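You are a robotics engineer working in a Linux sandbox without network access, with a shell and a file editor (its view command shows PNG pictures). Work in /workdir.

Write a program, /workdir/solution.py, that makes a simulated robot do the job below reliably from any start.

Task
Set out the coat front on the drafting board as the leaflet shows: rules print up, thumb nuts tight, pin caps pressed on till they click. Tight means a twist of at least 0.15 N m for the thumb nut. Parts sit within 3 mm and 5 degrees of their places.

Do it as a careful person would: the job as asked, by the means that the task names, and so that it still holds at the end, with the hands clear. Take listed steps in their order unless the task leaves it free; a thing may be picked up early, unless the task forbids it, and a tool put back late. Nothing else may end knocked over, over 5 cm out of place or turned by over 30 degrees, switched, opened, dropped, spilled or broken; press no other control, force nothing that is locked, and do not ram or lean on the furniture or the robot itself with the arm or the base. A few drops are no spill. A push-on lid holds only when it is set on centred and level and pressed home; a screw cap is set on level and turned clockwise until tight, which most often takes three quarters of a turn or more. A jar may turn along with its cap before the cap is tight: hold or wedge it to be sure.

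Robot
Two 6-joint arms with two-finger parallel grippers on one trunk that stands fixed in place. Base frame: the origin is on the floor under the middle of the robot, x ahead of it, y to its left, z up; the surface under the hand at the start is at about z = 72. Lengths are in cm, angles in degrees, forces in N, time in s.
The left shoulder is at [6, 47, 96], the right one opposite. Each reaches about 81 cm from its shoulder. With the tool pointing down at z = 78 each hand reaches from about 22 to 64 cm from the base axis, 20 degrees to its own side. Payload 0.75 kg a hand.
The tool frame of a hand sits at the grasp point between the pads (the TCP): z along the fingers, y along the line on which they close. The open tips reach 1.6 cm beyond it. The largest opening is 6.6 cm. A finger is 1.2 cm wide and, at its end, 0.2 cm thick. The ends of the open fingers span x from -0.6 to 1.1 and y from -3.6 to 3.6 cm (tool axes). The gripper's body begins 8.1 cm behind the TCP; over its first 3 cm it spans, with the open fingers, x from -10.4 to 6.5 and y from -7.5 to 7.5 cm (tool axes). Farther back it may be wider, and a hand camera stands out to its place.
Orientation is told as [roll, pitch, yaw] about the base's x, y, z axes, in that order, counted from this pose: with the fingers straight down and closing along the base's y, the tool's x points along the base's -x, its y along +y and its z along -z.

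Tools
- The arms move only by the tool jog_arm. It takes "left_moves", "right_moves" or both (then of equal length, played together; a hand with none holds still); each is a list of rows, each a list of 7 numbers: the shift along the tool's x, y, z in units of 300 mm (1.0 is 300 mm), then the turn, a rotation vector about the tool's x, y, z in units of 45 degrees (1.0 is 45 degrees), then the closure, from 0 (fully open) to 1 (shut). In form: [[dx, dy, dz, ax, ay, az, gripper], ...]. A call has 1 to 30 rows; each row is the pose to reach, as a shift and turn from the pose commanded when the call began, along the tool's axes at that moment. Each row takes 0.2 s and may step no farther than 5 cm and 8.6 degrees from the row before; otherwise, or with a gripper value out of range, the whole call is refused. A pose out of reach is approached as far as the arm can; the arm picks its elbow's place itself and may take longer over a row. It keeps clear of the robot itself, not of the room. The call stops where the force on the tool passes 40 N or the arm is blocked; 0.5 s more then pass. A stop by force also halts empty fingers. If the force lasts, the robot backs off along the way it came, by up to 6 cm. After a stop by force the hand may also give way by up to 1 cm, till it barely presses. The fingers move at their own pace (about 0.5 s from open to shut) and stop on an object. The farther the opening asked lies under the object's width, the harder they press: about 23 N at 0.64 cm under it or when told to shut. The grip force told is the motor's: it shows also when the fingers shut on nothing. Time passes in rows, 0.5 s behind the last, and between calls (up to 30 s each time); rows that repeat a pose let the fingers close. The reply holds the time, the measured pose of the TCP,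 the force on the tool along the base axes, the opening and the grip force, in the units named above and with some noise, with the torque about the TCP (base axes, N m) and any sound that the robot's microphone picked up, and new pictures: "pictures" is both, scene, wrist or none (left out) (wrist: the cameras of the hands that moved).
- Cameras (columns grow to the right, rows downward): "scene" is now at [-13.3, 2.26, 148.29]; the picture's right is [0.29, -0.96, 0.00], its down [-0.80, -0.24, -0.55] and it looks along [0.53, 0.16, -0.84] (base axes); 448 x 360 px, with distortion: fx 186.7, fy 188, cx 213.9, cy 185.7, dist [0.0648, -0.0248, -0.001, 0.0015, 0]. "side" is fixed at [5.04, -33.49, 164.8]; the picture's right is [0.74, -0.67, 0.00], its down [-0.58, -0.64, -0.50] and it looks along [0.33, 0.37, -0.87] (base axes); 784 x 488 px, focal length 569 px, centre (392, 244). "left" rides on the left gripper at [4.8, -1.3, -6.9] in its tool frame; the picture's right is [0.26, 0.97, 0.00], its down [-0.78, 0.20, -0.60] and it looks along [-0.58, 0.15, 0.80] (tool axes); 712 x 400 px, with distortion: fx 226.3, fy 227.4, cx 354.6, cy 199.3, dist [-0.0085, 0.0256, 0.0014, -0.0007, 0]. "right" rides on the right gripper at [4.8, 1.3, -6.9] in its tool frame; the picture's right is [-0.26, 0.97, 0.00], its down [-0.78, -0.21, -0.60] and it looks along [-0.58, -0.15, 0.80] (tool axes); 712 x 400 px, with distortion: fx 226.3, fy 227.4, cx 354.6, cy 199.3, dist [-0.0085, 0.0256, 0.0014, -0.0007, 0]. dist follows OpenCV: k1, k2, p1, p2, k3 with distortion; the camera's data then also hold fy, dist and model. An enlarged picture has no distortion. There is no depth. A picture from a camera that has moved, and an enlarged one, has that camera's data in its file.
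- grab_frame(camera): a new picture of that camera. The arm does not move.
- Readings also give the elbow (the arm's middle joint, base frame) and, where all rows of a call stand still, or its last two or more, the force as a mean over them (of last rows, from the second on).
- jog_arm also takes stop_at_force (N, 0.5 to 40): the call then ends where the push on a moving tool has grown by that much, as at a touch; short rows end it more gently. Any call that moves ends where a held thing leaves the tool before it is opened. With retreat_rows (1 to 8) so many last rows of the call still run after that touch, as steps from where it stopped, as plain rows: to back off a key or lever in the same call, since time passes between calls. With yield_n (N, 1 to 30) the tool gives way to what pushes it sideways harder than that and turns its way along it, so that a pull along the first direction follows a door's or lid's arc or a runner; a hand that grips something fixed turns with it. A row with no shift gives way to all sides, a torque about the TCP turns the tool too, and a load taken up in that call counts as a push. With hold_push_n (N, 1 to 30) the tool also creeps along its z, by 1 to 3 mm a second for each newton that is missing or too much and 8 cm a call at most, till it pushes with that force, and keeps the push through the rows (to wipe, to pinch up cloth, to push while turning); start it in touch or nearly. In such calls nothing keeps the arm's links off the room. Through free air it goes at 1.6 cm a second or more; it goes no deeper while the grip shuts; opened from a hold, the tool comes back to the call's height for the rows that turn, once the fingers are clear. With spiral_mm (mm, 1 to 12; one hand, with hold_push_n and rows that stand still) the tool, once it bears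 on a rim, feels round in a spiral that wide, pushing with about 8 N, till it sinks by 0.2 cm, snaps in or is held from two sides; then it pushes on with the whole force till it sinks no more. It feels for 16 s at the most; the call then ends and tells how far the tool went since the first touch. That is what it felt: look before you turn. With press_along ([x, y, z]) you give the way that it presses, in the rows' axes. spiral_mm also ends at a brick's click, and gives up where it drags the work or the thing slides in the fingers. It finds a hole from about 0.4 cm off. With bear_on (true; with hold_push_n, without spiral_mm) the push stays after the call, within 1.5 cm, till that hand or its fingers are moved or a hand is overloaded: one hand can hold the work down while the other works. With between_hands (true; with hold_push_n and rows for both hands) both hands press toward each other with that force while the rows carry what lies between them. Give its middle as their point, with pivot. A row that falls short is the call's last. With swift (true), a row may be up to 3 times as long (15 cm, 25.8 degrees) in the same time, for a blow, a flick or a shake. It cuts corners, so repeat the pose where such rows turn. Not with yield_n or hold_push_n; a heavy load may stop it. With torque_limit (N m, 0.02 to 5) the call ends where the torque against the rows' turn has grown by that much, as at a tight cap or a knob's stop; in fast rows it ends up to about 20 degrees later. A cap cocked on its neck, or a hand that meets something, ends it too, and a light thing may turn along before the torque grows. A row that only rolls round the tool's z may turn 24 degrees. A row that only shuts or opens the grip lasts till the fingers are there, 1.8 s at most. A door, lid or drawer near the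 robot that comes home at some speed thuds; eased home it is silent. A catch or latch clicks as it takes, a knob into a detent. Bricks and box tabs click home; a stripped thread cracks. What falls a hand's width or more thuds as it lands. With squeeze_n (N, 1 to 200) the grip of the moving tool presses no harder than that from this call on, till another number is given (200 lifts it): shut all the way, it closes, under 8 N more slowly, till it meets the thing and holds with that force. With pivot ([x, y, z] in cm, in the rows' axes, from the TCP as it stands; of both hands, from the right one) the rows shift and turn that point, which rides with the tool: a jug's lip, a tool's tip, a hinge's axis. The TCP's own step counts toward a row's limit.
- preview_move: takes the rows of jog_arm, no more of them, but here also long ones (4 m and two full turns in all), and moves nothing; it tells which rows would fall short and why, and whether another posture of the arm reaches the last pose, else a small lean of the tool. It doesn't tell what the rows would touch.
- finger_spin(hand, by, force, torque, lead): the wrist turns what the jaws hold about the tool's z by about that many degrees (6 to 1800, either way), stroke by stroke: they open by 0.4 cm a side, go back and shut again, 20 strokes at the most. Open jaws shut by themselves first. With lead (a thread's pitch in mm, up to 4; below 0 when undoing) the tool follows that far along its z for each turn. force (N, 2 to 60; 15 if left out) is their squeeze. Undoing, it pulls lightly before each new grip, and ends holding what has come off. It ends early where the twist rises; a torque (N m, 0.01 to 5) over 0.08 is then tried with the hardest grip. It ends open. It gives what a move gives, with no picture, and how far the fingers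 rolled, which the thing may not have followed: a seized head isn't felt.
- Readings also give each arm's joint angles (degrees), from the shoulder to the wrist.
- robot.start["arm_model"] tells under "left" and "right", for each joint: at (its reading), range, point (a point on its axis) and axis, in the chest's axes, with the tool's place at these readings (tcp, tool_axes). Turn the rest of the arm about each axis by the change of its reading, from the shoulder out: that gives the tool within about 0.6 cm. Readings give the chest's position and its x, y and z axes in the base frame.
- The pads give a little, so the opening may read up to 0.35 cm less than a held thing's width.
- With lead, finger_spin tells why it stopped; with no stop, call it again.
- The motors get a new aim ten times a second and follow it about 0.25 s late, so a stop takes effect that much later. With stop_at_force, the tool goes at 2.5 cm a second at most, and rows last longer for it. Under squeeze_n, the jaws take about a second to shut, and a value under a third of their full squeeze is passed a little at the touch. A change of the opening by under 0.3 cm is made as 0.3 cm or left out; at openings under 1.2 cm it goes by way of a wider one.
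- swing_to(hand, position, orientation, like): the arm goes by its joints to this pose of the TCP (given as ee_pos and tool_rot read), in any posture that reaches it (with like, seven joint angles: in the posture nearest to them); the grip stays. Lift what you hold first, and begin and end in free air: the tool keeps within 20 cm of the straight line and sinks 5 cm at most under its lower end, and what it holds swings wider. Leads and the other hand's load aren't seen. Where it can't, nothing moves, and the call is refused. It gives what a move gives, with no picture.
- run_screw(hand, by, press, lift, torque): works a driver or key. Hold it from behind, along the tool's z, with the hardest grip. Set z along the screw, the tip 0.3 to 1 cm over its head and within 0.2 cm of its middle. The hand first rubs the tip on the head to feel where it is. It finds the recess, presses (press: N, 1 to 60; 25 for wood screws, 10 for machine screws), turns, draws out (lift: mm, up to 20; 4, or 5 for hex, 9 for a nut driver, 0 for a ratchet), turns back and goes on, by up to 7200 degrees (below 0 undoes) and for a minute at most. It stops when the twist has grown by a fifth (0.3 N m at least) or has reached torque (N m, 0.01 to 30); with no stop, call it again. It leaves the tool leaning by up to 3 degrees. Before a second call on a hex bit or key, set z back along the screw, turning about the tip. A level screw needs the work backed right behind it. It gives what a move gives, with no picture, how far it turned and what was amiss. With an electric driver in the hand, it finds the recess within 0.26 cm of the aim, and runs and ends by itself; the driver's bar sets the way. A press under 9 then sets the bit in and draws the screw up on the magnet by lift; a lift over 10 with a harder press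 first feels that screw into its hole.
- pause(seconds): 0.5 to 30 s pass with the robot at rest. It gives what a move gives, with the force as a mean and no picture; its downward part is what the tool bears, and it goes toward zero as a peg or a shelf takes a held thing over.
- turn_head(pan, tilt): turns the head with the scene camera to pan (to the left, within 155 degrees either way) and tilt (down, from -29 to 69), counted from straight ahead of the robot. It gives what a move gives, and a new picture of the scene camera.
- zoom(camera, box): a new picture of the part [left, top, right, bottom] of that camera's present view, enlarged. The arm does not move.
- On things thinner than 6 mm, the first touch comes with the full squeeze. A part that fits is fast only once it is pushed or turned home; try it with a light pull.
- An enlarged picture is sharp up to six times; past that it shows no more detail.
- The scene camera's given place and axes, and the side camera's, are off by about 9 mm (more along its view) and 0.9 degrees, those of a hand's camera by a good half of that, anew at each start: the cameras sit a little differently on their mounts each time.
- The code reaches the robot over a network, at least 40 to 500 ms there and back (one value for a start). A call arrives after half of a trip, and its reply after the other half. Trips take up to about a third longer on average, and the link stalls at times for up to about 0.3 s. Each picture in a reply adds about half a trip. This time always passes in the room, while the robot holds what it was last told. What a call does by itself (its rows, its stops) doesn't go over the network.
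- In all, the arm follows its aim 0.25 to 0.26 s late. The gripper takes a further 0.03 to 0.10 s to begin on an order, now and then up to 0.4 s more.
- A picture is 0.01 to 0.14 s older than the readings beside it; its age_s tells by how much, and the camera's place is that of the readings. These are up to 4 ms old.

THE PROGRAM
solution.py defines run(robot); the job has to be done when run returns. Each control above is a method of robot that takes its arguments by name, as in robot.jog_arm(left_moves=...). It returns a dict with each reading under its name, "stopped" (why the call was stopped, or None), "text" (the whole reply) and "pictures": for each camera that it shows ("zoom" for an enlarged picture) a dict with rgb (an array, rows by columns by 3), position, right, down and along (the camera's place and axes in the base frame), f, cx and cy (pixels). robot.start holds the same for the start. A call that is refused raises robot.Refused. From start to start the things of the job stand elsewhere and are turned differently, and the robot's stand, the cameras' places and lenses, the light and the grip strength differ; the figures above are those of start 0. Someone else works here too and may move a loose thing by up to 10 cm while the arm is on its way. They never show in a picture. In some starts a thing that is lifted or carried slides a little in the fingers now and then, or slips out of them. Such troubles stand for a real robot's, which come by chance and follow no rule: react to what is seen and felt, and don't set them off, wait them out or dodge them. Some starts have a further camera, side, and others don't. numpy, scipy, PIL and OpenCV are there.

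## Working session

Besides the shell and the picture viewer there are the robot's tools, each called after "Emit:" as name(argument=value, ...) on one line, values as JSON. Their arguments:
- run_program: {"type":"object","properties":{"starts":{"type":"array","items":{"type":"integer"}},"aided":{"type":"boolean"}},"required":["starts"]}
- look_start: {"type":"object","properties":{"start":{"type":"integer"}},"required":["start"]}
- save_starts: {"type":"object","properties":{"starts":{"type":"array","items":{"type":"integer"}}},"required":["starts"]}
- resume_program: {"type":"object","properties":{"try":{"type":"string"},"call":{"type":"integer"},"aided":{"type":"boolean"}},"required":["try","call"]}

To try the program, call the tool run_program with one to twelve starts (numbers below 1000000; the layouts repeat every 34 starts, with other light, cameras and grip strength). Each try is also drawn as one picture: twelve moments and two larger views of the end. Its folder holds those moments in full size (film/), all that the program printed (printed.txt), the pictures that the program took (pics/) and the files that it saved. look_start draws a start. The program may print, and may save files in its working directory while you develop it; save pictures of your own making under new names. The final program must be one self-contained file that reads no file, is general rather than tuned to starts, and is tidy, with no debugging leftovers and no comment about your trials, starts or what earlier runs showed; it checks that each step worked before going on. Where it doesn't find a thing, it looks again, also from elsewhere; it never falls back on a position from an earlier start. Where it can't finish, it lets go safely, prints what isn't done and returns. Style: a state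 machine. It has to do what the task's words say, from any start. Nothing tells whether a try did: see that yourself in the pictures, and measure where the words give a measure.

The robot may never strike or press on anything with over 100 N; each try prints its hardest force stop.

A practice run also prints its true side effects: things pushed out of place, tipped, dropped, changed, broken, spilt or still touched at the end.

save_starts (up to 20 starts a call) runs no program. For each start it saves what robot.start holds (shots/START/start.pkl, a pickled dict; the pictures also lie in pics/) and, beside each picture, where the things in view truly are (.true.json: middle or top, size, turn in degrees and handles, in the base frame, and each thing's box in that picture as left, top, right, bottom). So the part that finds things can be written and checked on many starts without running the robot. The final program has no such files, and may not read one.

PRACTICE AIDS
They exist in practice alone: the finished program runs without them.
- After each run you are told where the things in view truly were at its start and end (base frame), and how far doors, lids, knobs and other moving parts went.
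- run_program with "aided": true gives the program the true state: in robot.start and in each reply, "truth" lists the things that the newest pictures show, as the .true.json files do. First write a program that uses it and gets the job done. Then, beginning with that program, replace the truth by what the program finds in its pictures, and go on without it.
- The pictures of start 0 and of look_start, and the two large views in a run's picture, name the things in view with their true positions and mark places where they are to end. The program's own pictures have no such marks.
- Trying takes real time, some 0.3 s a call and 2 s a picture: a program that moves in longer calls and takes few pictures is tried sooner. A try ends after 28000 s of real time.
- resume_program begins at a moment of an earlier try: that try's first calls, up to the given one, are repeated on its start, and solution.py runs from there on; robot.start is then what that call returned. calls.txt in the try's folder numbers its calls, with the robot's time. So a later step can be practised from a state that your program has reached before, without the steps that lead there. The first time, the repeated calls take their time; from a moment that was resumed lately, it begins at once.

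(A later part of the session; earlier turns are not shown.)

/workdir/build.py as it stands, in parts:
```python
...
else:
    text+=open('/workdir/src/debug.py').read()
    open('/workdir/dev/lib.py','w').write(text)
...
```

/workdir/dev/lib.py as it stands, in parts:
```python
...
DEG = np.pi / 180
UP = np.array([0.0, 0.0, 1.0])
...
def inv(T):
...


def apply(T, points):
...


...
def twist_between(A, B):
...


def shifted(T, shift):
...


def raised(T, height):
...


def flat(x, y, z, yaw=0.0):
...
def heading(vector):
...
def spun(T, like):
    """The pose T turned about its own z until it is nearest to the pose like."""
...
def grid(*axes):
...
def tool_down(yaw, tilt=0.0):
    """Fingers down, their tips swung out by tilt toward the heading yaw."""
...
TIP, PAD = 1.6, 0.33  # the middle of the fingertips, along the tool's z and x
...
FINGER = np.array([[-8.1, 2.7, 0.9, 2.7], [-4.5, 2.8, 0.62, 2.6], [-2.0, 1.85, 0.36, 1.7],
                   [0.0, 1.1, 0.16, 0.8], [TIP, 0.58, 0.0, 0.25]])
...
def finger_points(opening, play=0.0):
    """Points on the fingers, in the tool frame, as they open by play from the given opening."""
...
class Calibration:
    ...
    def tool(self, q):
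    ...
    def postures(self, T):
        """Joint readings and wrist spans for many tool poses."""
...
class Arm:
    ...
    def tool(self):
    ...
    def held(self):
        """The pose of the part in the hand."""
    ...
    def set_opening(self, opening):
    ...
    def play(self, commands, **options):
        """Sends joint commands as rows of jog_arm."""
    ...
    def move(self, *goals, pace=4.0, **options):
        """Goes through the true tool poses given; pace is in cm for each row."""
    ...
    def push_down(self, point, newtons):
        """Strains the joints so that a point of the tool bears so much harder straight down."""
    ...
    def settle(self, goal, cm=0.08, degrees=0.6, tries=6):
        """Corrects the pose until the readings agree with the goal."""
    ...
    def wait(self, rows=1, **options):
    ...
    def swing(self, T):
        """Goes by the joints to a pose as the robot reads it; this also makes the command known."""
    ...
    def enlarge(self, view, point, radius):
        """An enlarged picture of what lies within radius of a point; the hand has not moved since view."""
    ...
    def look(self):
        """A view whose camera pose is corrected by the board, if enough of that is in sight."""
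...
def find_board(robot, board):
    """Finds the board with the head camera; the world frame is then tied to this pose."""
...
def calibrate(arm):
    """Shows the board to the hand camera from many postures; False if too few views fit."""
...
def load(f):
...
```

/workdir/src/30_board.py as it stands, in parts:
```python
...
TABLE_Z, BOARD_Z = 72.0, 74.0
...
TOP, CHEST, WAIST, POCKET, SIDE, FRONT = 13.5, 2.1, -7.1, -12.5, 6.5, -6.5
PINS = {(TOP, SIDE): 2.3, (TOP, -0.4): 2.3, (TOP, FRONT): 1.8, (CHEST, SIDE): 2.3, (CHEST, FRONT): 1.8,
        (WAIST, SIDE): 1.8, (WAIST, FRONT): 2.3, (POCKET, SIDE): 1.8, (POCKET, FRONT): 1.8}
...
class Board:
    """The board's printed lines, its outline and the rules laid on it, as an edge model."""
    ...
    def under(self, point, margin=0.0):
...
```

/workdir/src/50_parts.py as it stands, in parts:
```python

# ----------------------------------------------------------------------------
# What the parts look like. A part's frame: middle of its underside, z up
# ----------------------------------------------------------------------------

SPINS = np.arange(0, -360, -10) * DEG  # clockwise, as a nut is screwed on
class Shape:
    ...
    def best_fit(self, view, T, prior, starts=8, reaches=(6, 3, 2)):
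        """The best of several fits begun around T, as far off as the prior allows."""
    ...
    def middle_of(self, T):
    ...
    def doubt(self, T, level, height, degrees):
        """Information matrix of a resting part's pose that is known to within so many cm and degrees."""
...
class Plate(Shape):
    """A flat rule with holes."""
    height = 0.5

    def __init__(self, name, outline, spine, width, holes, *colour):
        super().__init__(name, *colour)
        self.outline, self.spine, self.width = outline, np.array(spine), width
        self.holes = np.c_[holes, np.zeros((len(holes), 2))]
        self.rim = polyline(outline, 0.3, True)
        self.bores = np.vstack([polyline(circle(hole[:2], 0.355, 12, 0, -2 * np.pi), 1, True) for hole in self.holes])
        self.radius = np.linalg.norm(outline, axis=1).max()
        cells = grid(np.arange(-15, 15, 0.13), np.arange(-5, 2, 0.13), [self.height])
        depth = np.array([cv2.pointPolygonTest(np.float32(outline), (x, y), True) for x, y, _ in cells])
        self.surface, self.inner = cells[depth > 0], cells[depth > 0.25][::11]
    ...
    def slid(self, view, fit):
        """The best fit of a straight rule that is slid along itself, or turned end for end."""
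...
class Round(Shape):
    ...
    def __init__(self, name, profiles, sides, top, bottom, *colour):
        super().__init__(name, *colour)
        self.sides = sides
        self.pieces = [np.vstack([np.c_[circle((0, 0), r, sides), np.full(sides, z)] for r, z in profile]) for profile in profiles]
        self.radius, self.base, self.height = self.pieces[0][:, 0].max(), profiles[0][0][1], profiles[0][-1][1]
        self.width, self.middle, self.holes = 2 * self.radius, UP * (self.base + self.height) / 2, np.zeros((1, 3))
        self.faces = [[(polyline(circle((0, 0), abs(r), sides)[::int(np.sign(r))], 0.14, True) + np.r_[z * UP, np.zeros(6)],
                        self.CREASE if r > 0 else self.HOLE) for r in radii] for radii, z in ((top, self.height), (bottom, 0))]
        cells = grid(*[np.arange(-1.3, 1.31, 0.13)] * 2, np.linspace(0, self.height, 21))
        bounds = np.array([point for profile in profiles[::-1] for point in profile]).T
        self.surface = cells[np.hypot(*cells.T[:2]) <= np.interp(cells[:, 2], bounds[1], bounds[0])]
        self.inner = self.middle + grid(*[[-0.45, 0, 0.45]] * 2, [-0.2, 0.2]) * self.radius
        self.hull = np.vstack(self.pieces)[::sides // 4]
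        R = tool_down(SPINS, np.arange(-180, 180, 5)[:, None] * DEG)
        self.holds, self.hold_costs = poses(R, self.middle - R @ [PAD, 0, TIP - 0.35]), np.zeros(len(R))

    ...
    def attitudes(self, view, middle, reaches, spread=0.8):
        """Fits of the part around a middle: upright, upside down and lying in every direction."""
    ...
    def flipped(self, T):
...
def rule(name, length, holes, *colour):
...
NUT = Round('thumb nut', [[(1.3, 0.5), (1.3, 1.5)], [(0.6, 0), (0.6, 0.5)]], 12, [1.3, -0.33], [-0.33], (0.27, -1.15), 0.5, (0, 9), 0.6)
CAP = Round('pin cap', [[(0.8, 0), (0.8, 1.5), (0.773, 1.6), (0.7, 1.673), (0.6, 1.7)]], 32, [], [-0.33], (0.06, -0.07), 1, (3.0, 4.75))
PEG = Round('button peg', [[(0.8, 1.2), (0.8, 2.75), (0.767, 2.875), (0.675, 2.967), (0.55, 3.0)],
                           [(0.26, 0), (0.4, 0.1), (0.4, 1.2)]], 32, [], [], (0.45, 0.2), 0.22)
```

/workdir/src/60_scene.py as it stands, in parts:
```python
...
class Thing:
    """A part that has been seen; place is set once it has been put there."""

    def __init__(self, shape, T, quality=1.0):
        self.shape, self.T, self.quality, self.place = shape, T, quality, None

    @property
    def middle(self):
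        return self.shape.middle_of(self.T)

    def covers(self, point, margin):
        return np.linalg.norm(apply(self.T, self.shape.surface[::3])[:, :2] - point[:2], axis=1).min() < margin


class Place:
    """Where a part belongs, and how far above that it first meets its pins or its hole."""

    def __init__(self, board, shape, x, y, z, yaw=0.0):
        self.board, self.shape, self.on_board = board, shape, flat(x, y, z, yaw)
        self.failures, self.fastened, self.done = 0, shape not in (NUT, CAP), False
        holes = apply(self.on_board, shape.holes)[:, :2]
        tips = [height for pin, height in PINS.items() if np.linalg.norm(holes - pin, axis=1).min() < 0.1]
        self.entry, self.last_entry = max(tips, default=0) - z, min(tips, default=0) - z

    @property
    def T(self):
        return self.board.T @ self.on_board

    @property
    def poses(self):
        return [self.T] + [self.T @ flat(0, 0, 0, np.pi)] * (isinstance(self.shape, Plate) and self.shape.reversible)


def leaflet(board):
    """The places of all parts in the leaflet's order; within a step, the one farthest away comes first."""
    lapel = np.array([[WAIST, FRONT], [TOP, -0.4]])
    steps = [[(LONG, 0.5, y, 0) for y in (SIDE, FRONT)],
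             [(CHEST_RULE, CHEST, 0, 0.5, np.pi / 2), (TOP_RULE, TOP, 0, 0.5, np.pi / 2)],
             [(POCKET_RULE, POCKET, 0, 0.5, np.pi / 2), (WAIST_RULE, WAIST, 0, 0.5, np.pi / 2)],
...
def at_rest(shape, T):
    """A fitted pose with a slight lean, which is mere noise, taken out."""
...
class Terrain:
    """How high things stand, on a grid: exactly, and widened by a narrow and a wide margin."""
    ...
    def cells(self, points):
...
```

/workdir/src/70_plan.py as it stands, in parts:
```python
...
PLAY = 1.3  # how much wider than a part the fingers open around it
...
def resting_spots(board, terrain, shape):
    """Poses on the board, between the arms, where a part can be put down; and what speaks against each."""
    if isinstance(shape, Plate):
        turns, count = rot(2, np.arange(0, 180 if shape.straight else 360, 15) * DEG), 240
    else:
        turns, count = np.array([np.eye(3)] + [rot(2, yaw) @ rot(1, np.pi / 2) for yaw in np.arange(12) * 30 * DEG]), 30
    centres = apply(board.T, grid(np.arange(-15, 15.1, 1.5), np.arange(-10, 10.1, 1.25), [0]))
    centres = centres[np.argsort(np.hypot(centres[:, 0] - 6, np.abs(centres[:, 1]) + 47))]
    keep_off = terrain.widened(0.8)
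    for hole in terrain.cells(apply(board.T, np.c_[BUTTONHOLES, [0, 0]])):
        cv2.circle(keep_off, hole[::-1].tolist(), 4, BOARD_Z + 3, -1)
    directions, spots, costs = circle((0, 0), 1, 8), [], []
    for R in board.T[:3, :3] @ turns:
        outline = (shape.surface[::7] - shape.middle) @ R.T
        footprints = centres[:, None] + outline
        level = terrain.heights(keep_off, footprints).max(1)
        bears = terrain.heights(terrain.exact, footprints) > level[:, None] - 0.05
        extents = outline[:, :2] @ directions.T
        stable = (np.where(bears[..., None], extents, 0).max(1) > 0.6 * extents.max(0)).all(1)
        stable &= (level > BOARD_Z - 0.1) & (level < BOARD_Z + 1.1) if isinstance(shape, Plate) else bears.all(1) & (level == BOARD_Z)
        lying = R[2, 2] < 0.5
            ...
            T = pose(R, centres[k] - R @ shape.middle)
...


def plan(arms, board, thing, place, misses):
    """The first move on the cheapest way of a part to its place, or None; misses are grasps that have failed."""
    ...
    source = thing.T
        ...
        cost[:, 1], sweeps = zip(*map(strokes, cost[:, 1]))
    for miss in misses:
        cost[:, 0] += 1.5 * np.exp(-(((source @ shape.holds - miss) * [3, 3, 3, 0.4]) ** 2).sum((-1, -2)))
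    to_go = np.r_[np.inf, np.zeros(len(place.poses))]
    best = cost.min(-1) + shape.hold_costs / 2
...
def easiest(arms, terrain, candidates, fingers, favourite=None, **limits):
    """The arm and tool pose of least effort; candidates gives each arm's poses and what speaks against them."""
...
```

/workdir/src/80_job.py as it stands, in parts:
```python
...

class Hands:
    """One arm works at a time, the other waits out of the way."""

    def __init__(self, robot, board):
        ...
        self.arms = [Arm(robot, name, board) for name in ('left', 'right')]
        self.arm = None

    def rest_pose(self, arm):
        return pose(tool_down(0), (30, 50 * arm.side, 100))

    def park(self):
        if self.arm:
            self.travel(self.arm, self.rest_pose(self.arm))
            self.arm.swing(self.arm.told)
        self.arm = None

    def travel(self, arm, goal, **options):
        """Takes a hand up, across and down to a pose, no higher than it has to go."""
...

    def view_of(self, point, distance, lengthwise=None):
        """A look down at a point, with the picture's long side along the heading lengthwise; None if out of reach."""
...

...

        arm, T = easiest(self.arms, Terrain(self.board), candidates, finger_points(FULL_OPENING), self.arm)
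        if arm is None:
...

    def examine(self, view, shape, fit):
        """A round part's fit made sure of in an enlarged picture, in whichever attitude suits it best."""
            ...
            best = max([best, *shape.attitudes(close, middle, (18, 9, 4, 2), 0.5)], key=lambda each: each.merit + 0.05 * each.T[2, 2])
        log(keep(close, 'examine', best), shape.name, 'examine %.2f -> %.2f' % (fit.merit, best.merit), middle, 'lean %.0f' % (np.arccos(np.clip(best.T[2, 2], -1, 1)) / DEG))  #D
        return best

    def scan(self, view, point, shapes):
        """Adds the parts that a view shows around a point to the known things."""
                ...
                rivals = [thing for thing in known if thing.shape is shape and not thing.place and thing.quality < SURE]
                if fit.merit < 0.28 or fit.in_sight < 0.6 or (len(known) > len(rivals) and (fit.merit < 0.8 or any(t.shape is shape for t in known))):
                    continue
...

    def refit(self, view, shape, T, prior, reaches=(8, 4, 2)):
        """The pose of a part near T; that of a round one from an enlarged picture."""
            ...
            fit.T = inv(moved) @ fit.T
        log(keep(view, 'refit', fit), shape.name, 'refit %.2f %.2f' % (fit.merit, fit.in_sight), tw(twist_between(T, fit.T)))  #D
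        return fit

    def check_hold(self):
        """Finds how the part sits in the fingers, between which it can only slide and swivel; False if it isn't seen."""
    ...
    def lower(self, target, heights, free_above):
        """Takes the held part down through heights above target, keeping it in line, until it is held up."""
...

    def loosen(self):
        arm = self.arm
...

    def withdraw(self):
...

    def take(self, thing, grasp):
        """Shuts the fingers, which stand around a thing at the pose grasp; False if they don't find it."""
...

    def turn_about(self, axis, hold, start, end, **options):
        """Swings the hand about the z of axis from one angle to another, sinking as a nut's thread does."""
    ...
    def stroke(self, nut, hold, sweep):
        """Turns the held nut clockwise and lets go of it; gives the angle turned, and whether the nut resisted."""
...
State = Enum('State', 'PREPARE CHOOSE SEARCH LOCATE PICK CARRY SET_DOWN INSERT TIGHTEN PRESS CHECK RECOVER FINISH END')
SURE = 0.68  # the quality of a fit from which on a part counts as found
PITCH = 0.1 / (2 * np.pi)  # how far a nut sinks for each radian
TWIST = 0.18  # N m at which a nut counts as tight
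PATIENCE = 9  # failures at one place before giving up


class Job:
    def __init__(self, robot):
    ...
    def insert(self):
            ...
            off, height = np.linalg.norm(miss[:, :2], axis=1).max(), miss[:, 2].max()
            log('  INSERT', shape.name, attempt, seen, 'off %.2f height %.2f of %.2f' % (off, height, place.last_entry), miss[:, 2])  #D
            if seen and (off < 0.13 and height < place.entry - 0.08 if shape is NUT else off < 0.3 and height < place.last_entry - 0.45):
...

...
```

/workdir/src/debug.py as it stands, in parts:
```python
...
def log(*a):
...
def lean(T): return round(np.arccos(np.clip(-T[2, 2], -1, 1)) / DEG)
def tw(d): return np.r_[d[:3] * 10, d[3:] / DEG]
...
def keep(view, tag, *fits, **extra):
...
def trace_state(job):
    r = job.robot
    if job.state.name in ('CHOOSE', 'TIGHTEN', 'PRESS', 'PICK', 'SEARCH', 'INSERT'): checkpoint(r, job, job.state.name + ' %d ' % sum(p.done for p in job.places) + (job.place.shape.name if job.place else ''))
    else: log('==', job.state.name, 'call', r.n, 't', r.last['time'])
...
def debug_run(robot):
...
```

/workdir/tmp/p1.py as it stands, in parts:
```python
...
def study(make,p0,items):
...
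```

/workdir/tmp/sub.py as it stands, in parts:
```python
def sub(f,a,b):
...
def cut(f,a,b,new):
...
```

```bash
cd /workdir && grep -h "INSERT pin cap" runs/031_*/out.txt | awk '{print $4,$5,$7,$9}' | tr '\n' ';' ; echo; grep -h "CHECK pin cap" runs/031_*/out.txt | cut -c14-50 | tr '\n' ';'; echo; grep -h "examine" runs/031_*/out.txt | awk '{for(i=1;i<=NF;i++) if($i=="examine"){a=$(i+1);b=$(i+3)}; k=int(a*20)/20; n[k]++; if(b>0.68)g[k]++} END{for(k in n) print k,n[k],g[k]+0}' | sort -n | tr '\n' ';'; echo; python3 - <<'E'
import json,glob
t=json.load(open(sorted(glob.glob('/workdir/shots/0/pics/*scene*.true.json'))[0]))
s=json.dumps(t); print(s[:1500])
E
```

```text
0 True 0.03 0.72;1 True 0.05 0.20;0 True 0.05 0.18;0 True 0.14 0.39;1 True 0.12 0.93;2 True 0.15 0.90;3 True 0.13 0.83;INSERT pin  ;0 True 0.04 0.20;0 True 0.05 0.44;1 True 0.02 1.15;2 True 0.01 0.14;0 True 0.06 0.12;0 True 0.07 0.12;0 True 0.03 0.17;0 True 0.02 0.28;0 True 0.02 0.15;0 True 0.01 0.22;0 True 0.15 0.82;1 True 0.04 0.15;0 True 0.00 0.17;0 True 0.04 0.19;0 True 0.02 0.18;0 True 0.03 0.16;
 0.83 [ 0.14 -0.01  0.12]; 0.94 [ 0.78 -0.62  1.77]; 0.94 [-0.6   0.02  0.45]; 0.93 [-0.39 -0.02  1.11]; 0.94 [-0.2  -0.23  0.46]; 0.94 [ 0.2   0.73 -0.88]; 0.94 [0.07 0.64 0.96]; 0.94 [ 0.63  0.62 -0.29]; 0.94 [0.02 0.4  0.43]; 0.91 [ 0.09  0.54 -0.93]; 0.94 [ 0.01 -0.19  0.06]; 0.94 [-0.37  0.04 -0.22]; 0.90 [ 0.    0.09 -0.34]; 0.88 [ 0.07 -0.24 -1.  ]; 0.91 [ 0.27 -0.08 -0.46];
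0.1 1 0;0.15 1 0;0.2 1 0;0.25 8 0;0.3 27 0;0.35 66 0;0.4 47 0;0.45 48 1;0.5 43 0;0.55 37 1;0.6 14 0;0.65 18 3;0.7 21 7;0.75 13 5;0.8 10 7;0.85 17 16;0.9 61 61;0.95 34 34;
{"time_s": 0.0, "things": [{"name": "drafting board", "centre": [42.4, 11.6, 74.2], "size": [34.0, 24.0, 4.3], "yaw": 85.0, "tilt": 0, "foot_top_z": [72.0, 76.3], "box": [189, 148, 270, 207]}, {"name": "long drafting rule", "centre": [44.5, 51.7, 73.8], "size": [28.8, 2.0, 0.5], "yaw": -2.0, "tilt": 0, "foot_top_z": [73.6, 74.1], "box": [144, 135, 170, 175]}, {"name": "long drafting rule", "centre": [44.2, 46.5, 73.8], "size": [28.8, 2.0, 0.5], "yaw": -2.0, "tilt": 0, "foot_top_z": [73.6, 74.1], "box": [153, 140, 180, 177]}, {"name": "top line rule", "centre": [43.8, 36.1, 73.8], "size": [16.2, 2.0, 0.5], "yaw": -2.0, "tilt": 0, "foot_top_z": [73.6, 74.1], "box": [177, 150, 193, 173]}, {"name": "chest line rule", "centre": [51.0, -16.0, 73.8], "size": [16.2, 2.0, 0.5], "yaw": 0.0, "tilt": 0, "foot_top_z": [73.6, 74.1], "box": [284, 160, 292, 187]}, {"name": "waist line rule", "centre": [51.0, -11.0, 73.8], "size": [16.2, 2.0, 0.5], "yaw": 0.0, "tilt": 0, "foot_top_z": [73.6, 74.1], "box": [274, 159, 281, 184]}, {"name": "pocket line rule", "centre": [51.0, -21.0, 73.8], "size": [16.2, 2.0, 0.5], "yaw": 0.0, "tilt": 0, "foot_top_z": [73.6, 74.1], "box": [295, 163, 302, 189]}, {"name": "lapel rule", "centre": [44.0, 41.3, 73.8], "size": [23.9, 2.0, 0.5], "yaw": -2.0, "tilt": 0, "foot_top_z": [73.6, 74.1], "box": [165, 142, 187, 177]}, {"name": "armhole template", "centre": [51.6, -28.1, 73.8], "size": [13.5, 5.1, 0.5], "yaw": 0.0, "tilt": 0, "foot_top_z": [73.6, 74.1], "box": [
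```

```bash
cd /workdir && python3 - <<'E'
import json,glob,collections
c=collections.Counter()
for s in range(34):
    seen={}
    for f in glob.glob(f'/workdir/shots/{s}/pics/*.true.json'):
        for t in json.load(open(f))['things']:
            seen[(t['name'],tuple(t['centre']))]=t
    odd=[(t['name'],t['tilt'],t['centre']) for t in seen.values() if abs(t.get('tilt',0))>2]
    keys={k for t in seen.values() for k in t}
    c.update(keys)
    if odd: print(s,odd)
print(c)
E
./lg 031_start0 "examine" 200 | awk '{for(i=1;i<=NF;i++) if($i=="examine"){a=$(i+1);b=$(i+3)}; if(a<0.6 && b>0.6) print}' ; grep -h examine runs/031_*/out.txt | awk '{for(i=1;i<=NF;i++) if($i=="examine"){a=$(i+1);b=$(i+3)}; if(a<0.62 && b>0.62) print}'
```

```text
2 [('button peg', 90, [33.6, -21.7, 73.6])]
3 [('button peg', 180, [29.8, -33.7, 73.5])]
4 [('button peg', 66, [36.4, -30.7, 72.9])]
10 [('button peg', 90, [27.7, -19.9, 73.6])]
19 [('button peg', 90, [33.6, -42.2, 72.8])]
21 [('button peg', 102, [27.5, -11.1, 73.1])]
26 [('button peg', 90, [32.2, -30.5, 72.8])]
27 [('button peg', 103, [27.5, -22.6, 73.1])]
28 [('button peg', 90, [47.3, -31.4, 72.8])]
30 [('button peg', 90, [28.7, -1.5, 73.6])]
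Counter({'tilt': 34, 'name': 34, 'yaw': 34, 'foot_top_z': 34, 'centre': 34, 'size': 34, 'box': 34})
18 thumb nut examine 0.48 -> 0.95 [ 40.91 -12.03  73.34] lean 0
22 pin cap examine 0.46 -> 0.62 [ 36.18 -16.29  73.66] lean 0
18 thumb nut examine 0.48 -> 0.95 [ 40.91 -12.03  73.34] lean 0
49 button peg examine 0.58 -> 0.78 [ 29.13 -34.15  73.75] lean 0
```

```bash
cd /workdir && grep -h "stroke" runs/031_*/out.txt | awk '{print $2,$5}' | awk '{if($2=="True") printf "T%s ", $1; else if(p=="True") printf "| "; p=$2}'; echo; sed -n 95,99p src/10_geometry.py; sed -n 163,184p src/10_geometry.py; sed -n 1,60p tmp/pl1.py
```

```text
T26 T29 | T14 T15 | T16 | T23 T23 | T12 T24 | T136 T5 | T15 | T49 T12 T16 T20 T29 T2 T48 T2 T4 T4 T16 T17 T17 T21 T24 | T28 T36 | T12 T16 | T15 T20 | T13 T23 | T16 T17 | T24 T26 | T119 T16 | T9 T17 | T29 T40 
def carry(T, points):
    """The points under each of many poses."""
    return points @ np.swapaxes(T[..., :3, :3], -1, -2) + T[..., None, :3, 3]


FINGER = np.array([[-8.1, 2.7, 0.9, 2.7], [-4.5, 2.8, 0.62, 2.6], [-2.0, 1.85, 0.36, 1.7],
                   [0.0, 1.1, 0.16, 0.8], [TIP, 0.58, 0.0, 0.25]])


def finger_section(z):
    return [np.interp(z, FINGER[:, 0], FINGER[:, k]) for k in (1, 2, 3)]


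def finger_points(opening, play=0.0):
    """Points on the fingers, in the tool frame, as they open by play from the given opening."""
    sections = []
    for z in (TIP, 1.0, 0.3, -0.5, -1.4, -2.4, -3.4, -4.5):
        half, inner, outer = finger_section(z)
        faces = opening / 2 + np.array([inner, outer + play / 2])
        sections.append(grid(PAD + half * np.linspace(-1, 1, 3 if z > 0 else 4), np.r_[faces, -faces], [z]))
    return np.vstack(sections)


# Points on the gripper's body, its camera, its cable bracket and the wrist.
BODY = np.vstack([grid([-3.3, 3.3], np.linspace(-7.5, 7.5, 7), [-8.1]), grid([5.0], [-2.5, 0, 2.5], [-6.8]),
                  grid([6.6], [-2.5, 0, 2.5], [-8.3]), grid([-10.8, -8], [-2.3, 0, 2.3], [-10, -14]),
                  grid([-3.5, 3.5], [-3.5, 3.5], [-12, -22])])
import sys,glob,os
os.environ['OFFLINE']='1'
sys.path[:0]=['dev','tmp']
from lib import *
from lay import layout
SH={'long drafting rule':LONG,'top line rule':TOP_RULE,'chest line rule':CHEST_RULE,'waist line rule':WAIST_RULE,'pocket line rule':POCKET_RULE,'lapel rule':LAPEL,'armhole template':ARMHOLE,'thumb nut':NUT,'pin cap':CAP,'button peg':PEG}
class Rb: pass
def world(s):
    rb=Rb(); rb.start=pickle.load(open(f'shots/{s}/start.pkl','rb'))
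    things=[]; board=Board(things); L=layout(s)
    for t in L:
        c=np.array(t['centre']); yaw=t['yaw']*DEG
        if t['name']=='drafting board': board.T=flat(*c[:2],74,yaw); continue
        sh=SH[t['name']]
        R=rot(2,yaw)@rot(1,t.get('tilt',0)*DEG)
        mid=(sh.hull.max(0)+sh.hull.min(0))/2*[1,1,0]+[0,0,sh.height/2]
        T=pose(R,c-R@mid)
        if isinstance(sh,Plate): T[2,3]=73.6
        else: T[2,3]+=max(0,72-apply(T,sh.hull)[:,2].min())
        things.append(Thing(sh,at_rest(sh,T)))
        if sh is CAP:
            for d in ((0,-5),(0,-10),(0,-15),(-4.5,-10)): things.append(Thing(sh,shifted(T,[*d,0])))
    return board,[Arm(rb,n,board) for n in ('left','right')]
def tilt(T): return np.arccos(-T[2,2])/DEG*np.sign(-T[2,0]+1e-9)
if __name__=='__main__':
  for s in (map(int,sys.argv[1:]) if sys.argv[1:] else range(34)):
    board,arms=world(s); out=[]; t0=time.time()
    for place in leaflet(board):
        th=min((t for t in board.things if t.shape is place.shape and not t.place),key=lambda t:np.linalg.norm(t.middle-place.T[:3,3]))
        txt=place.shape.name.replace('thumb ','').replace('pin ','').replace('button ','')[:3]+':'
        for hop in range(5):
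            m=plan(arms,board,th,place,[])
            if m is None: txt+='NONE'; break
            if hop==0: txt+='%.0f'%plan.note[0]
            txt+='%s%d'%(m.arm.name[0].upper(),round(tilt(m.target@m.hold)))+('/%d'%round(m.sweep/DEG) if m.final and m.sweep else '')
            th.T=m.target
            if m.final: break
        th.T=place.T; th.place=place; out.append(txt)
    print(s,' '.join(out),'%.0fs'%(time.time()-t0),flush=True)
```

```bash
cd /workdir && cp -r src src_031 && cat > tmp/e1.py <<'E'
import sys; sys.path.insert(0,'tmp')
from sub import *
f='src/80_job.py'
sub(f,"""        self.arm = None

    def rest_pose""","""        self.arm = None
        self.random = np.random.default_rng(0)

    @property
    def clicked(self):
        return any(arm.clicked for arm in self.arms)

    def listen_anew(self):
        for arm in self.arms:
            arm.clicked = False

    def rest_pose""")
cut(f,"    def view_of(","        arm, T = easiest(self.arms, Terrain(self.board), cand",'''    def view_of(self, point, distance, lengthwise=None, slant=0.0):
        """A look at a point from about slant off the vertical, with the picture's long side along the heading
        lengthwise; None if it is out of reach. No two looks are quite alike."""
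        yaw, tilt = grid(np.arange(0, 360, 15), np.arange(-30, 51, 10)).T * DEG
        R, whim = tool_down(yaw, tilt), self.random.uniform(0, 0.4, len(yaw))

        def candidates(arm):
            sight = R @ [-0.3, 0.08 * arm.side, 0.95]
            cost = whim + 4 * (np.arccos(-sight[:, 2]) - slant) ** 2 + (0 if lengthwise is None else 4 * np.cos(yaw - lengthwise) ** 2)
            T = poses(R, point - R @ arm.mount[:3, 3] - distance * sight)
            return T, cost + 0.15 * np.abs(arm.calibration.postures(T)[0][:, 5] - arm.q[5])

''')
cut(f,"    def examine(","        log(keep(close",'''    def study(self, shape, T):
        """A look at a part from where its pose shows best."""
        if isinstance(shape, Plate):
            return self.view_of(shape.middle_of(T), 17.5, heading(T[:2, 0]))
        return self.view_of(shape.middle_of(T), 14, slant=25 * DEG)

    def examine(self, view, shape, fit):
        """A round part's fit made sure of in an enlarged picture, in whichever attitude suits it best."""
        middle = shape.middle_of(fit.T)
        close = self.arm.enlarge(view, middle, 2.4)
        fits = [shape.fit(close, T, shape.doubt(T, 0.3, 0.8, 3), (14, 7, 4, 2)) for T in (fit.T, shape.flipped(fit.T))]
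        if max(fits).merit < 0.85 or abs(fit.T[2, 2]) < 0.95:
            fits += shape.attitudes(close, middle, (18, 9, 4, 2), 0.5)
        best = max(fits, key=shape.support)
''')
sub(f,"if fit.merit < 0.28 or","if fit.merit < 0.4 or")
cut(f,"    def refit(","        log(keep(view, 'refit'",'''    def refit(self, view, shape, T, prior, reaches=(8, 4, 2), either_way=False):
        """The pose of a part near T; that of a round one from an enlarged picture, and if asked, either way up."""
        fit = shape.best_fit(view, T, prior, 8, reaches)
        if isinstance(shape, Round) and fit.merit > 0.15:
            view = self.arm.enlarge(view, shape.middle_of(fit.T), shape.height / 2 + 1.0 + 0.4 * either_way)
            moved = view.tool @ inv(self.arm.tool)
            fit = max(shape.fit(view, moved @ start, prior, reaches, moved @ T) for start, reaches in ((fit.T, (10, 5, 3, 2)), (T, (24, 12, 6, 3, 2))))
            if either_way:
                other = shape.flipped(fit.T)
                fit = max(fit, shape.fit(view, other, shape.doubt(other, 0.3, 0.3, 3), (10, 5, 3, 2)), key=shape.support)
            fit.T = inv(moved) @ fit.T
''')
cut(f,"    def loosen(","    def loosen(self",'') if 0 else None
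sub(f,"""    def take(self, thing, grasp):""",'''    def put_down(self, target):
        self.lower(target, [0.4, 0.1, -0.15], 0.3)
        self.loosen()
        self.withdraw()

    def reach_down(self, grasp):
        """Lowers the open fingers around a part by small steps; gives how far above grasp they have come to rest."""
        arm, tip = self.arm, apply(grasp, [PAD, 0, TIP])
        top = 0.5 if self.board.under(tip) else max(0.5, TRAY_TOP - tip[2])
        arm.move(raised(grasp, top), pace=1.5)
        arm.settle(raised(grasp, top), 0.12, 1.0, 4)
        for height in np.linspace(top, 0, int(top / 0.36) + 2)[1:]:
            for attempt in range(1 if height else 3):
                arm.move(raised(grasp, height), pace=1.0, touching=True)
                miss = arm.tool[:3, 3] - raised(grasp, height)[:3, 3]
                if np.linalg.norm(miss) < 0.14:
                    break
            if miss[2] > (0.33 if height else 0.18):
                arm.move(raised(arm.tool, 0.08), pace=1.0, touching=True)
                break
        log('  down', tw(twist_between(grasp, arm.tool)), arm.force)  #D
        return arm.tool[2, 3] - grasp[2, 3]

    def take(self, thing, grasp):''')
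cut(f,"\n\n# ----------------------------------------------------------------------------\n# The job as",None,'''
    def screw(self, nut, down_to):
        """Turns a nut on its stud stroke by stroke, watching it sink, till it is down to a height or goes no farther.
        Gives its height then, and whether it has withstood the twist."""
        arm, _, hold, target, _, sweep = nut.place.move
        height = lowest = nut.T[2, 3] - nut.place.T[2, 3]
        if not arm.load:
            arm.set_opening(NUT.width + PLAY)
            self.travel(arm, raised(self.board.T @ target, height + 2) @ hold, dwell=1, pictures='wrist')
            arm.look()
            arm.settle(raised(self.board.T @ target, height + 2) @ hold, 0.15, 1.0, 2)
        unseen, due, idle, refusals = 0, 300 * DEG, 0, 0
        while True:
            T = raised(self.board.T @ target, height)
            if not arm.load:
                nut.T = T
                arm.settle(T @ hold, 0.12, 1.0, 3)
                if not self.take(nut, T @ hold):
                    break
            angle, resisted = self.stroke(raised(T, -0.15 * (height > 0.5)), hold, min(sweep, max(height, 0) / PITCH + 70 * DEG))
            refusals, unseen = (refusals + 1) * resisted, unseen + angle
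            nut.T, height = T @ flat(0, 0, -angle * PITCH, -angle), max(height - angle * PITCH, 0)
            if resisted or unseen > due or height <= down_to:
                fit = self.refit(arm.look(), NUT, nut.T, NUT.doubt(nut.T, 0.15, 0.3, 1.5))
                if fit.merit > 0.5:
                    height = fit.T[2, 3] - nut.place.T[2, 3]
                lowest, idle = (height, 0) if height < lowest - 0.03 else (lowest, idle + unseen)
                unseen, due = 0, np.clip((height - max(down_to, 0)) / PITCH, 120 * DEG, (300 if idle else 900) * DEG)
                log('  sunk to %.2f mm, idle %.0f, merit %.2f' % (height * 10, idle / DEG, fit.merit))  #D
            if height <= down_to or refusals == 2 or idle > 3 * np.pi:
                break
            self.turn_about(raised(self.board.T @ target, height + angle * PITCH), hold, -angle, 0)
        nut.T = raised(self.board.T @ target, height)
        self.withdraw()
        arm.swing(arm.told)
        return height, height < 0.3 and (refusals == 2 or idle > 3 * np.pi)

    def press(self, cap):
        """Presses on a cap with the shut fingers, harder and harder till it clicks."""
        top = apply(cap.place.T, UP * (CAP.height + 0.1))
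        yaw, tilt = grid(np.arange(0, 360, 10), np.arange(-30, 56, 5)).T * DEG
        R, whim = tool_down(yaw, tilt), self.random.uniform(0, 0.2, len(yaw))
        corners = np.c_[PAD + FINGER[-1, 1] * np.clip(tilt / (8 * DEG), -1, 1), 0 * tilt, TIP + 0 * tilt]
        T = poses(R, top - np.einsum('nij,nj->ni', R, corners))
        arm, T = easiest(self.arms, Terrain(self.board, without=cap), lambda arm: (T, whim), finger_points(0), self.arm, shoulder_limit=67.5)
        if arm is None:
            return
        arm.set_opening(0)
        self.travel(arm, raised(T, 1.0), dwell=1, pictures='wrist')
        arm.look()
        arm.settle(raised(T, 0.4), 0.1, 1.0)
        arm.move(raised(T, -0.1), pace=1.0, touching=True)
        resting = arm.command
        log('  press', arm.name, 'tilt', lean(T), tw(twist_between(T, arm.tool)), arm.force)  #D
        for newtons in (10, 6, 4, 4, 3, 3, 3, 3, 3, 3):
            arm.push_down(top, newtons)
            log('   push', newtons, tw(twist_between(T, arm.tool)), arm.force, arm.clicked)  #D
            if self.clicked or np.linalg.norm(arm.force) > 35 or arm.tool[2, 3] < T[2, 3] - 0.9:
                break
        arm.play([(arm.command + resting) / 2, resting])
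        arm.move(raised(arm.tool, 2.0), pace=1.5, touching=True)


# ----------------------------------------------------------------------------
# The job as a state machine: each state does one step, checks it, and names the next state
# ----------------------------------------------------------------------------

State = Enum('State', 'PREPARE CHOOSE SEARCH LOCATE PLAN PICK CARRY SET_DOWN INSERT CHECK RUN_DOWN TIGHTEN PRESS '
                      'RECOVER FINISH REPORT END')
PATIENCE = 16  # setbacks at one place before giving up


class Job:
    def __init__(self, robot):
        self.robot, self.things = robot, []
        self.board = Board(self.things)
        self.hands = Hands(robot, self.board)
        self.places, self.place, self.thing, self.move = [], None, None, None
        self.misses, self.lost_at = [], None
        self.setbacks, self.mishaps_in_a_row = Counter(), 0
        self.state = State.PREPARE

    @property
    def arm(self):
        return self.hands.arm

    def run(self):
        while self.state is not State.END:
            trace_state(self)  #D
            try:
                self.state, self.mishaps_in_a_row = getattr(self, self.state.name.lower())(), 0
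            except (Mishap, self.robot.Refused) as trouble:
                log('!! MISHAP', trouble)  #D
                self.mishaps_in_a_row += 1
                if self.state is not State.FINISH:
                    self.state = self.setback(State.RECOVER)
                elif self.mishaps_in_a_row > 3:
                    self.state = State.REPORT

    def setback(self, state):
        """Counts a setback and goes on with state, unless there have been too many."""
        log('!! SETBACK in', self.state.name, self.place and self.place.shape.name, '->', state.name)  #D
        self.setbacks[self.place] += 1
        return state if self.setbacks[self.place] < PATIENCE else State.FINISH

    def prepare(self):
        """Finds the board, and calibrates both arms against it."""
        for arm in self.hands.arms:
            arm.swing(self.hands.rest_pose(arm))
        if self.board.T is None and not find_board(self.robot, self.board):
            return State.FINISH
        for arm in self.hands.arms:
            calibrated = calibrate(arm)
            arm.move(raised(arm.tool, 8), self.hands.rest_pose(arm))
            if not calibrated:
                return self.setback(State.PREPARE)
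        self.places = leaflet(self.board)
        self.place = self.places[0]
        return State.SEARCH

    def loose(self, shape):
        return [thing for thing in self.things if thing.shape is shape and not thing.place]

    def missing(self):
        lacking = Counter(place.shape for place in self.places)
        lacking.subtract(thing.shape for thing in self.things if thing.quality >= SURE)
        return [shape for shape, count in lacking.items() if count > 0]

    def lookouts(self):
        """Points to look at, from how far, and along which heading: first where a part was lost, then all over."""
        x, y = self.board.T[:2, 3]
        first = [(x, y + step, 23, 0.0) for step in (25, 37, -25, -37, -49, 48)]
        closer = [(x + dx, y + dy, 19, None) for dx, dy in grid([-13, 0, 13], np.arange(-54, 55, 12))]
        if self.lost_at is None:
            return first + sorted(closer, key=lambda spot: abs(spot[1] - y + 36))
        around = [(*self.lost_at[:2], 20, lengthwise) for lengthwise in (0.0, np.pi / 2)]
        return around + sorted(first + closer, key=lambda spot: np.linalg.norm(self.lost_at[:2] - spot[:2]))

    def search(self):
        """Looks over the table till every part is found."""
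        for x, y, distance, lengthwise in self.lookouts():
            if not self.missing():
                break
            point = np.array([x, y, BOARD_Z])
            view = self.hands.view_of(point, distance, lengthwise)
            if view:
                log(keep(view, 'search'), 'search', point, [shape.name for shape in self.missing()])  #D
                self.hands.scan(view, point, self.missing())
        self.lost_at = None
        if self.loose(self.place.shape):
            return State.CHOOSE
        self.setbacks[self.place] += PATIENCE // 2
        return self.setback(State.SEARCH)

    def lose(self, thing):
        self.things.remove(thing)
        self.lost_at = thing.middle

    def choose(self):
        """Picks the next place and a part for it. All nuts are run down before any is tightened."""
        waiting = [place for place in self.places if not place.done]
        if not waiting:
            return State.FINISH
        place = min((place for place in waiting if place.shape is waiting[0].shape), key=lambda place: place.snug)
        if place is not self.place:
            self.place, self.misses = place, []
            self.hands.listen_anew()
        if place.snug:
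            self.thing = next(thing for thing in self.things if thing.place is place)
            return State.TIGHTEN
        if not self.loose(place.shape) or (self.lost_at is not None and self.missing()):
            return State.SEARCH

        def reluctance(thing):
            stands_high = thing.middle[2] > BOARD_Z + 0.6
            return np.linalg.norm(thing.middle - place.T[:3, 3]) + 50 * (thing.quality < SURE) - 25 * stands_high

        self.thing, self.lost_at = min(self.loose(place.shape), key=reluctance), None
        return State.LOCATE if isinstance(place.shape, Plate) or self.thing.quality < 0.85 else State.PLAN

    def locate(self):
        """Takes a close look at the part."""
        thing, shape = self.thing, self.thing.shape
        view = self.hands.study(shape, thing.T)
        if not view:
            return State.PLAN
        fit = shape.best_fit(view, thing.T, shape.doubt(thing.T, 0.5, 0.7, 3), 8, (10, 5, 3, 2))
        if isinstance(shape, Round):
            fit = self.hands.examine(view, shape, fit)
        elif shape.straight:
            fit = shape.slid(view, fit)
        log(keep(view, 'locate', fit), shape.name, 'locate %.2f %.2f' % (fit.merit, fit.in_sight), fit.T[:3, 3], tw(twist_between(thing.T, fit.T)))  #D
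        if fit.merit < 0.55:
            self.lose(thing)
            self.hands.scan(view, thing.middle, [shape])
            return self.setback(State.CHOOSE)
        thing.T, thing.quality = at_rest(shape, fit.T), 1.0
        return State.PLAN

    def plan(self):
        """Decides on the part's next move, unless it is at its place already."""
        if self.place.move and self.place.holds(self.thing.T):
            self.thing.place = self.place
            return self.fastening()
        self.move = first_move(self.hands.arms, self.board, self.thing, self.place, self.misses)
        if self.move: log('plan', self.move.arm.name, 'final' if self.move.final else 'transfer', self.move.target[:3, 3], 'tilts', [lean(T @ self.move.hold) for T in (self.move.source, self.move.target)], 'hold', self.move.hold[:3, 3], 'sweep', round(self.move.sweep / DEG), np.array(first_move.note))  #D
        if not self.move:
            self.setbacks[self.place] += PATIENCE // 4
            return self.setback(State.LOCATE)
        return State.PICK

    def pick(self):
        """Looks at the part once more from just above it, and takes it."""
        thing, shape, (arm, source, hold, *_) = self.thing, self.thing.shape, self.move
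        grasp = source @ hold
        back = UP - grasp[:3, 2]
        arm.set_opening(shape.width + PLAY + 0.6)
        self.hands.travel(arm, shifted(grasp, 3.2 * back / np.linalg.norm(back)), dwell=1, pictures='wrist')
        prior = shape.doubt(thing.T, 0.35, 0.25, 2 if abs(thing.T[2, 2]) > 0.99 else 5)
        fit = self.hands.refit(arm.look(), shape, thing.T, prior, (12, 6, 3, 2), either_way=True)
        if fit.merit < 0.45:
            return self.missed(grasp, State.LOCATE)
        thing.T, marks = at_rest(shape, fit.T), np.vstack([shape.middle, shape.holes])
        if np.linalg.norm(apply(thing.T, marks) - apply(source, marks), axis=1).max() > 0.8:
            return self.setback(State.PLAN)
        source = spun(thing.T, source) if isinstance(shape, Round) else thing.T
        grasp, self.move = source @ hold, self.move._replace(source=source)
        arm.set_opening(shape.width + PLAY)
        short = self.hands.reach_down(grasp)
        taken = short < shape.leeway and self.hands.take(thing, raised(grasp, short))
        self.hands.withdraw()
        return State.CARRY if taken else self.missed(grasp, State.LOCATE)

    def missed(self, grasp, state):
        self.misses.append(grasp)
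        return self.setback(state)

    def target(self):
        """Where the held part is to go; a round one is turned so that the hand comes there as planned."""
        T = self.board.T @ self.move.target
        return spun(T, T @ self.move.hold @ inv(self.arm.hold)) if isinstance(self.thing.shape, Round) else T

    def turn_back(self):
        """Makes the place where the held part came from its target."""
        self.move = self.move._replace(target=inv(self.board.T) @ self.move.source, final=False)

    def carry(self):
        """Brings the part over its target, and sees how it sits in the fingers."""
        height = self.place.entry + 1.0 if self.move.final else 1.5
        self.hands.travel(self.arm, raised(self.target(), height) @ self.arm.hold, dwell=1, pictures='wrist')
        seen = self.hands.check_hold()
        if not self.move.final:
            return State.SET_DOWN
        if seen:
            return State.INSERT
        self.turn_back()
        return self.missed(self.move.source @ self.move.hold, State.CARRY)

    def set_down(self):
        """Puts the part down where it can be taken with another hold."""
        target = self.target()
        self.hands.put_down(target)
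        self.thing.T = target
        return self.setback(State.LOCATE if self.misses or abs(target[2, 2]) < 0.9 else State.PLAN)

    def insert(self):
        """Lowers the part onto its pins or into its hole, and lets go of it when it is seen to be there."""
        arm, place, shape = self.arm, self.place, self.thing.shape
        for attempt in range(6):
            arm.settle(raised(self.target(), place.entry + 0.35) @ arm.hold, 0.15, 0.7, 2)
            arm.wait(pictures='wrist')
            self.hands.check_hold()
            self.hands.lower(self.target(), np.r_[place.entry + 0.2, np.arange(place.entry - 0.1, -0.4, -0.3)], place.entry + 0.1)
            seen = self.hands.check_hold()
            miss = apply(arm.held, shape.holes) - apply(self.target(), shape.holes)
            off, height = np.linalg.norm(miss[:, :2], axis=1).max(), miss[:, 2].max()
            log('  INSERT', shape.name, attempt, seen, 'off %.2f height %.2f of %.2f' % (off, height, place.last_entry), miss[:, 2])  #D
            if seen and off < (0.13 if shape is NUT else 0.3) and height < place.caught or shape is CAP and self.hands.clicked:
                break
            arm.move(raised(arm.tool, place.entry + 0.6 - miss[:, 2].min()), pace=1.0, touching=True)
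        else:
            self.turn_back()
            return self.missed(self.move.source @ self.move.hold, State.CARRY)
        self.thing.place, self.thing.T, place.move = place, arm.held, self.move
        if shape is NUT:
            return State.RUN_DOWN
        self.hands.loosen()
        self.hands.withdraw()
        self.thing.T = self.target_at_rest()
        return State.PRESS if shape is CAP else State.CHECK

    def fastening(self):
        """The state that follows when the part is at its place."""
        if self.place.shape is NUT:
            return State.TIGHTEN if self.place.snug else State.RUN_DOWN
        self.place.done = self.place.shape is not CAP
        return State.CHOOSE if self.place.done else State.PRESS

    def check(self):
        """Looks whether the part, which the hand has left, is at its place."""
        place, thing, shape = self.place, self.thing, self.thing.shape
        view = self.hands.study(shape, thing.T)
        if not view or shape is NUT and thing.T[2, 3] < place.T[2, 3] + 0.45:
            return self.fastening()
        fit = self.hands.refit(view, shape, thing.T, shape.doubt(thing.T, 0.15, 0.3, 1.5), either_way=True)
        log('CHECK', shape.name, '%.2f' % fit.merit, ((apply(fit.T, shape.holes) - apply(thing.T, shape.holes)) * 10).ravel())  #D
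        if fit.merit > 0.5 and place.holds(fit.T):
            return self.fastening()
        thing.place = None
        return self.setback(State.LOCATE)

    def run_down(self):
        """Screws the nut on till it nearly touches the rule."""
        height, self.place.done = self.hands.screw(self.thing, 0.15)
        self.place.snug = height < 0.3
        if self.place.snug:
            return State.CHOOSE
        if height < 0.5:
            return self.setback(State.RUN_DOWN)
        self.thing.place, self.move = None, self.place.move._replace(source=self.thing.T)
        return self.setback(State.PICK)

    def tighten(self):
        _, self.place.done = self.hands.screw(self.thing, -np.inf)
        return State.CHOOSE if self.place.done else self.setback(State.TIGHTEN)

    def press(self):
        if not self.hands.clicked:
            self.hands.press(self.thing)
        self.place.done = self.hands.clicked
        return State.CHOOSE if self.place.done else self.setback(State.CHECK)

    def recover(self):
        """After a mishap: lets go of a part that is stuck or gone, backs off, and takes up the work again."""
        arm, thing = self.arm, self.thing
        if not self.places:
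            return State.PREPARE
        if arm.load and (thing.place or self.mishaps_in_a_row > 1 or arm.opening < thing.shape.width - 1.0
                         or np.linalg.norm(arm.held[:3, 3] - self.move.source[:3, 3]) < 1.5):
            self.hands.loosen()
            if not thing.place:
                self.lose(thing)
        arm.move(raised(arm.tool, 4), pace=2.0, touching=True)
        arm.swing(arm.told)
        if arm.load:
            return State.CARRY
        return State.CHECK if thing and thing.place is self.place else State.CHOOSE

    def finish(self):
        """Puts back what is still in the hand, and takes the hands clear."""
        arm = self.arm
        if arm and arm.load and not self.thing.place and self.mishaps_in_a_row < 2:
            self.turn_back()
            self.hands.travel(arm, raised(self.target(), 1.5) @ arm.hold)
            self.hands.put_down(self.target())
        if arm and arm.load:
            self.hands.loosen()
        self.hands.park()
        return State.REPORT

    def report(self):
        undone = Counter(place.shape.name for place in self.places if not place.done)
        if not self.places:
            print('Nothing is done: the drafting board could not be made out.')
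        elif undone:
            print('Not done:', ', '.join(f'{count} x {name}' for name, count in undone.items()))
        else:
            print('The coat front is set out.')
        return State.END


def run(robot):
    return debug_run(robot)  #D
    Job(robot).run()
''')
sub(f,"        self.thing.T = self.target_at_rest()\n","        self.thing.T = self.board.T @ self.move.target\n")
sub(f,"""class Hands:""","""SURE = 0.68  # the quality of a fit from which on a part counts as found
TRAY_TOP = 74.5  # nothing on a tray but its parts stands higher
PITCH = 0.1 / (2 * np.pi)  # how far a nut sinks for each radian
TWIST = 0.18  # N m at which a nut counts as tight


class Hands:""")
f='src/60_scene.py'
cut(f,'    """Where a part belongs, and how','    @property\n    def T(','''    """Where a part belongs, how far above that it first meets its pins or its hole, and below which height it is caught."""

    def __init__(self, board, shape, x, y, z, yaw=0.0):
        self.board, self.shape, self.on_board = board, shape, flat(x, y, z, yaw)
        self.move, self.snug, self.done = None, False, False
        holes = apply(self.on_board, shape.holes)[:, :2]
        tips = [height for pin, height in PINS.items() if np.linalg.norm(holes - pin, axis=1).min() < 0.1]
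        self.entry = max(tips, default=0) - z
        self.caught = {NUT: 0.72, CAP: 0.55}.get(shape, min(tips, default=0) - z - 0.45)

''')
sub(f,"""self.shape.reversible)
""",'''self.shape.reversible)

    def holds(self, T):
        """Whether a part with this pose is at the place, or only needs fastening."""
        misses = [apply(T, self.shape.holes) - apply(home, self.shape.holes) for home in self.poses]
        highest = self.caught if self.shape in (NUT, CAP) else 0.4
        return T[2, 2] > 0.95 and any(np.abs(miss[:, :2]).max() < 0.25 and miss[:, 2].max() < highest for miss in misses)
''')
sub('src/80_job.py',"place.last_entry","place.caught")
f='src/70_plan.py'
sub(f,"def plan(","def first_move(")
sub(f,"    plan.note","    first_move.note")
sub(f,"""    for miss in misses:
        cost[:, 0] += 1.5 * np.exp(-(((source @ shape.holds - miss) * [3, 3, 3, 0.4]) ** 2).sum((-1, -2)))
""","""    grasps, tips = source @ shape.holds, grid([PAD], np.array([-0.5, 0.5]) * (shape.width + PLAY), [TIP])
    for miss in misses:
        apart = carry(grasps, tips)[..., None, :] - apply(miss, tips)
        cost[:, 0] += (np.exp(-(((grasps - miss) * [3, 3, 3, 0.4]) ** 2).sum((-1, -2)))
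                       + np.exp(-(apart ** 2).sum(-1) / 1.5).sum((-1, -2)) / 2)
""")
sub(f,"""    centres = apply(board.T, grid(np.arange(-15, 15.1, 1.5), np.arange(-10, 10.1, 1.25), [0]))
    centres = centres[np.argsort(np.hypot(centres[:, 0] - 6, np.abs(centres[:, 1]) + 47))]
""","""    cells = grid(np.arange(-15, 15.1, 1.5), np.arange(-10, 10.1, 1.25), [0])
    centres = apply(board.T, cells)
    may_roll_off = (shape is PEG) & ((np.abs(cells[:, 0]) > -POCKET) | (np.abs(cells[:, 1]) > SIDE))
    centres = centres[np.argsort(np.hypot(centres[:, 0] - 6, np.abs(centres[:, 1]) + 47) + 20 * may_roll_off)]
""")
f='src/50_parts.py'
sub(f,"""    height = 0.5

""","""    height = 0.5
    leeway = 0.25  # how much too high the fingers may take it

""")
sub(f,"""        self.faces = [[""","""        self.leeway = 0.7 * (self.height - self.base) / 2
        self.faces = [[""")
f='src/debug.py'
sub(f,"('CHOOSE', 'TIGHTEN', 'PRESS', 'PICK', 'SEARCH', 'INSERT')","('CHOOSE', 'TIGHTEN', 'RUN_DOWN', 'PRESS', 'PLAN', 'SEARCH', 'INSERT')")
E
python3 tmp/e1.py && python3 build.py && sed -i 's/m=plan(/m=first_move(/; s/plan.note/first_move.note/; s/            th.T=m.target/            th.T=board.T@m.target/; s/tilt(m.target@m.hold)/tilt(board.T@m.target@m.hold)/' tmp/pl1.py && (timeout 500 python3 tmp/pl1.py 2 3 10 19 21 > tmp/a.txt & timeout 500 python3 tmp/pl1.py 26 27 28 30 4 > tmp/b.txt; wait; cat tmp/a.txt tmp/b.txt | awk '{printf "%s ",$1; for(i=NF-3;i<=NF;i++) printf "%s ",$i; print ""}')
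```

```text
2050 lines
2 cap:2R10 peg:12R55 peg:1R0 8s 
3 cap:3R0L0 peg:1L-5 peg:28R50L50 9s 
10 cap:5R-15L0 peg:0L0 peg:NONE 8s 
19 cap:2R20 peg:4L30 peg:13R55 13s 
21 cap:4R0L0 peg:NONE peg:4R-5L-5 8s 
26 cap:4R-5L0 peg:1L0 peg:13R55L-5 7s 
27 cap:4R0L5 peg:0L10 peg:NONE 11s 
28 cap:3R0L0 peg:4R0L0 peg:18R-5L50 11s 
30 cap:4R10L0 peg:14R55L0 peg:4R-10L-5 8s 
4 cap:4R30 peg:6L40 peg:NONE 13s 
```

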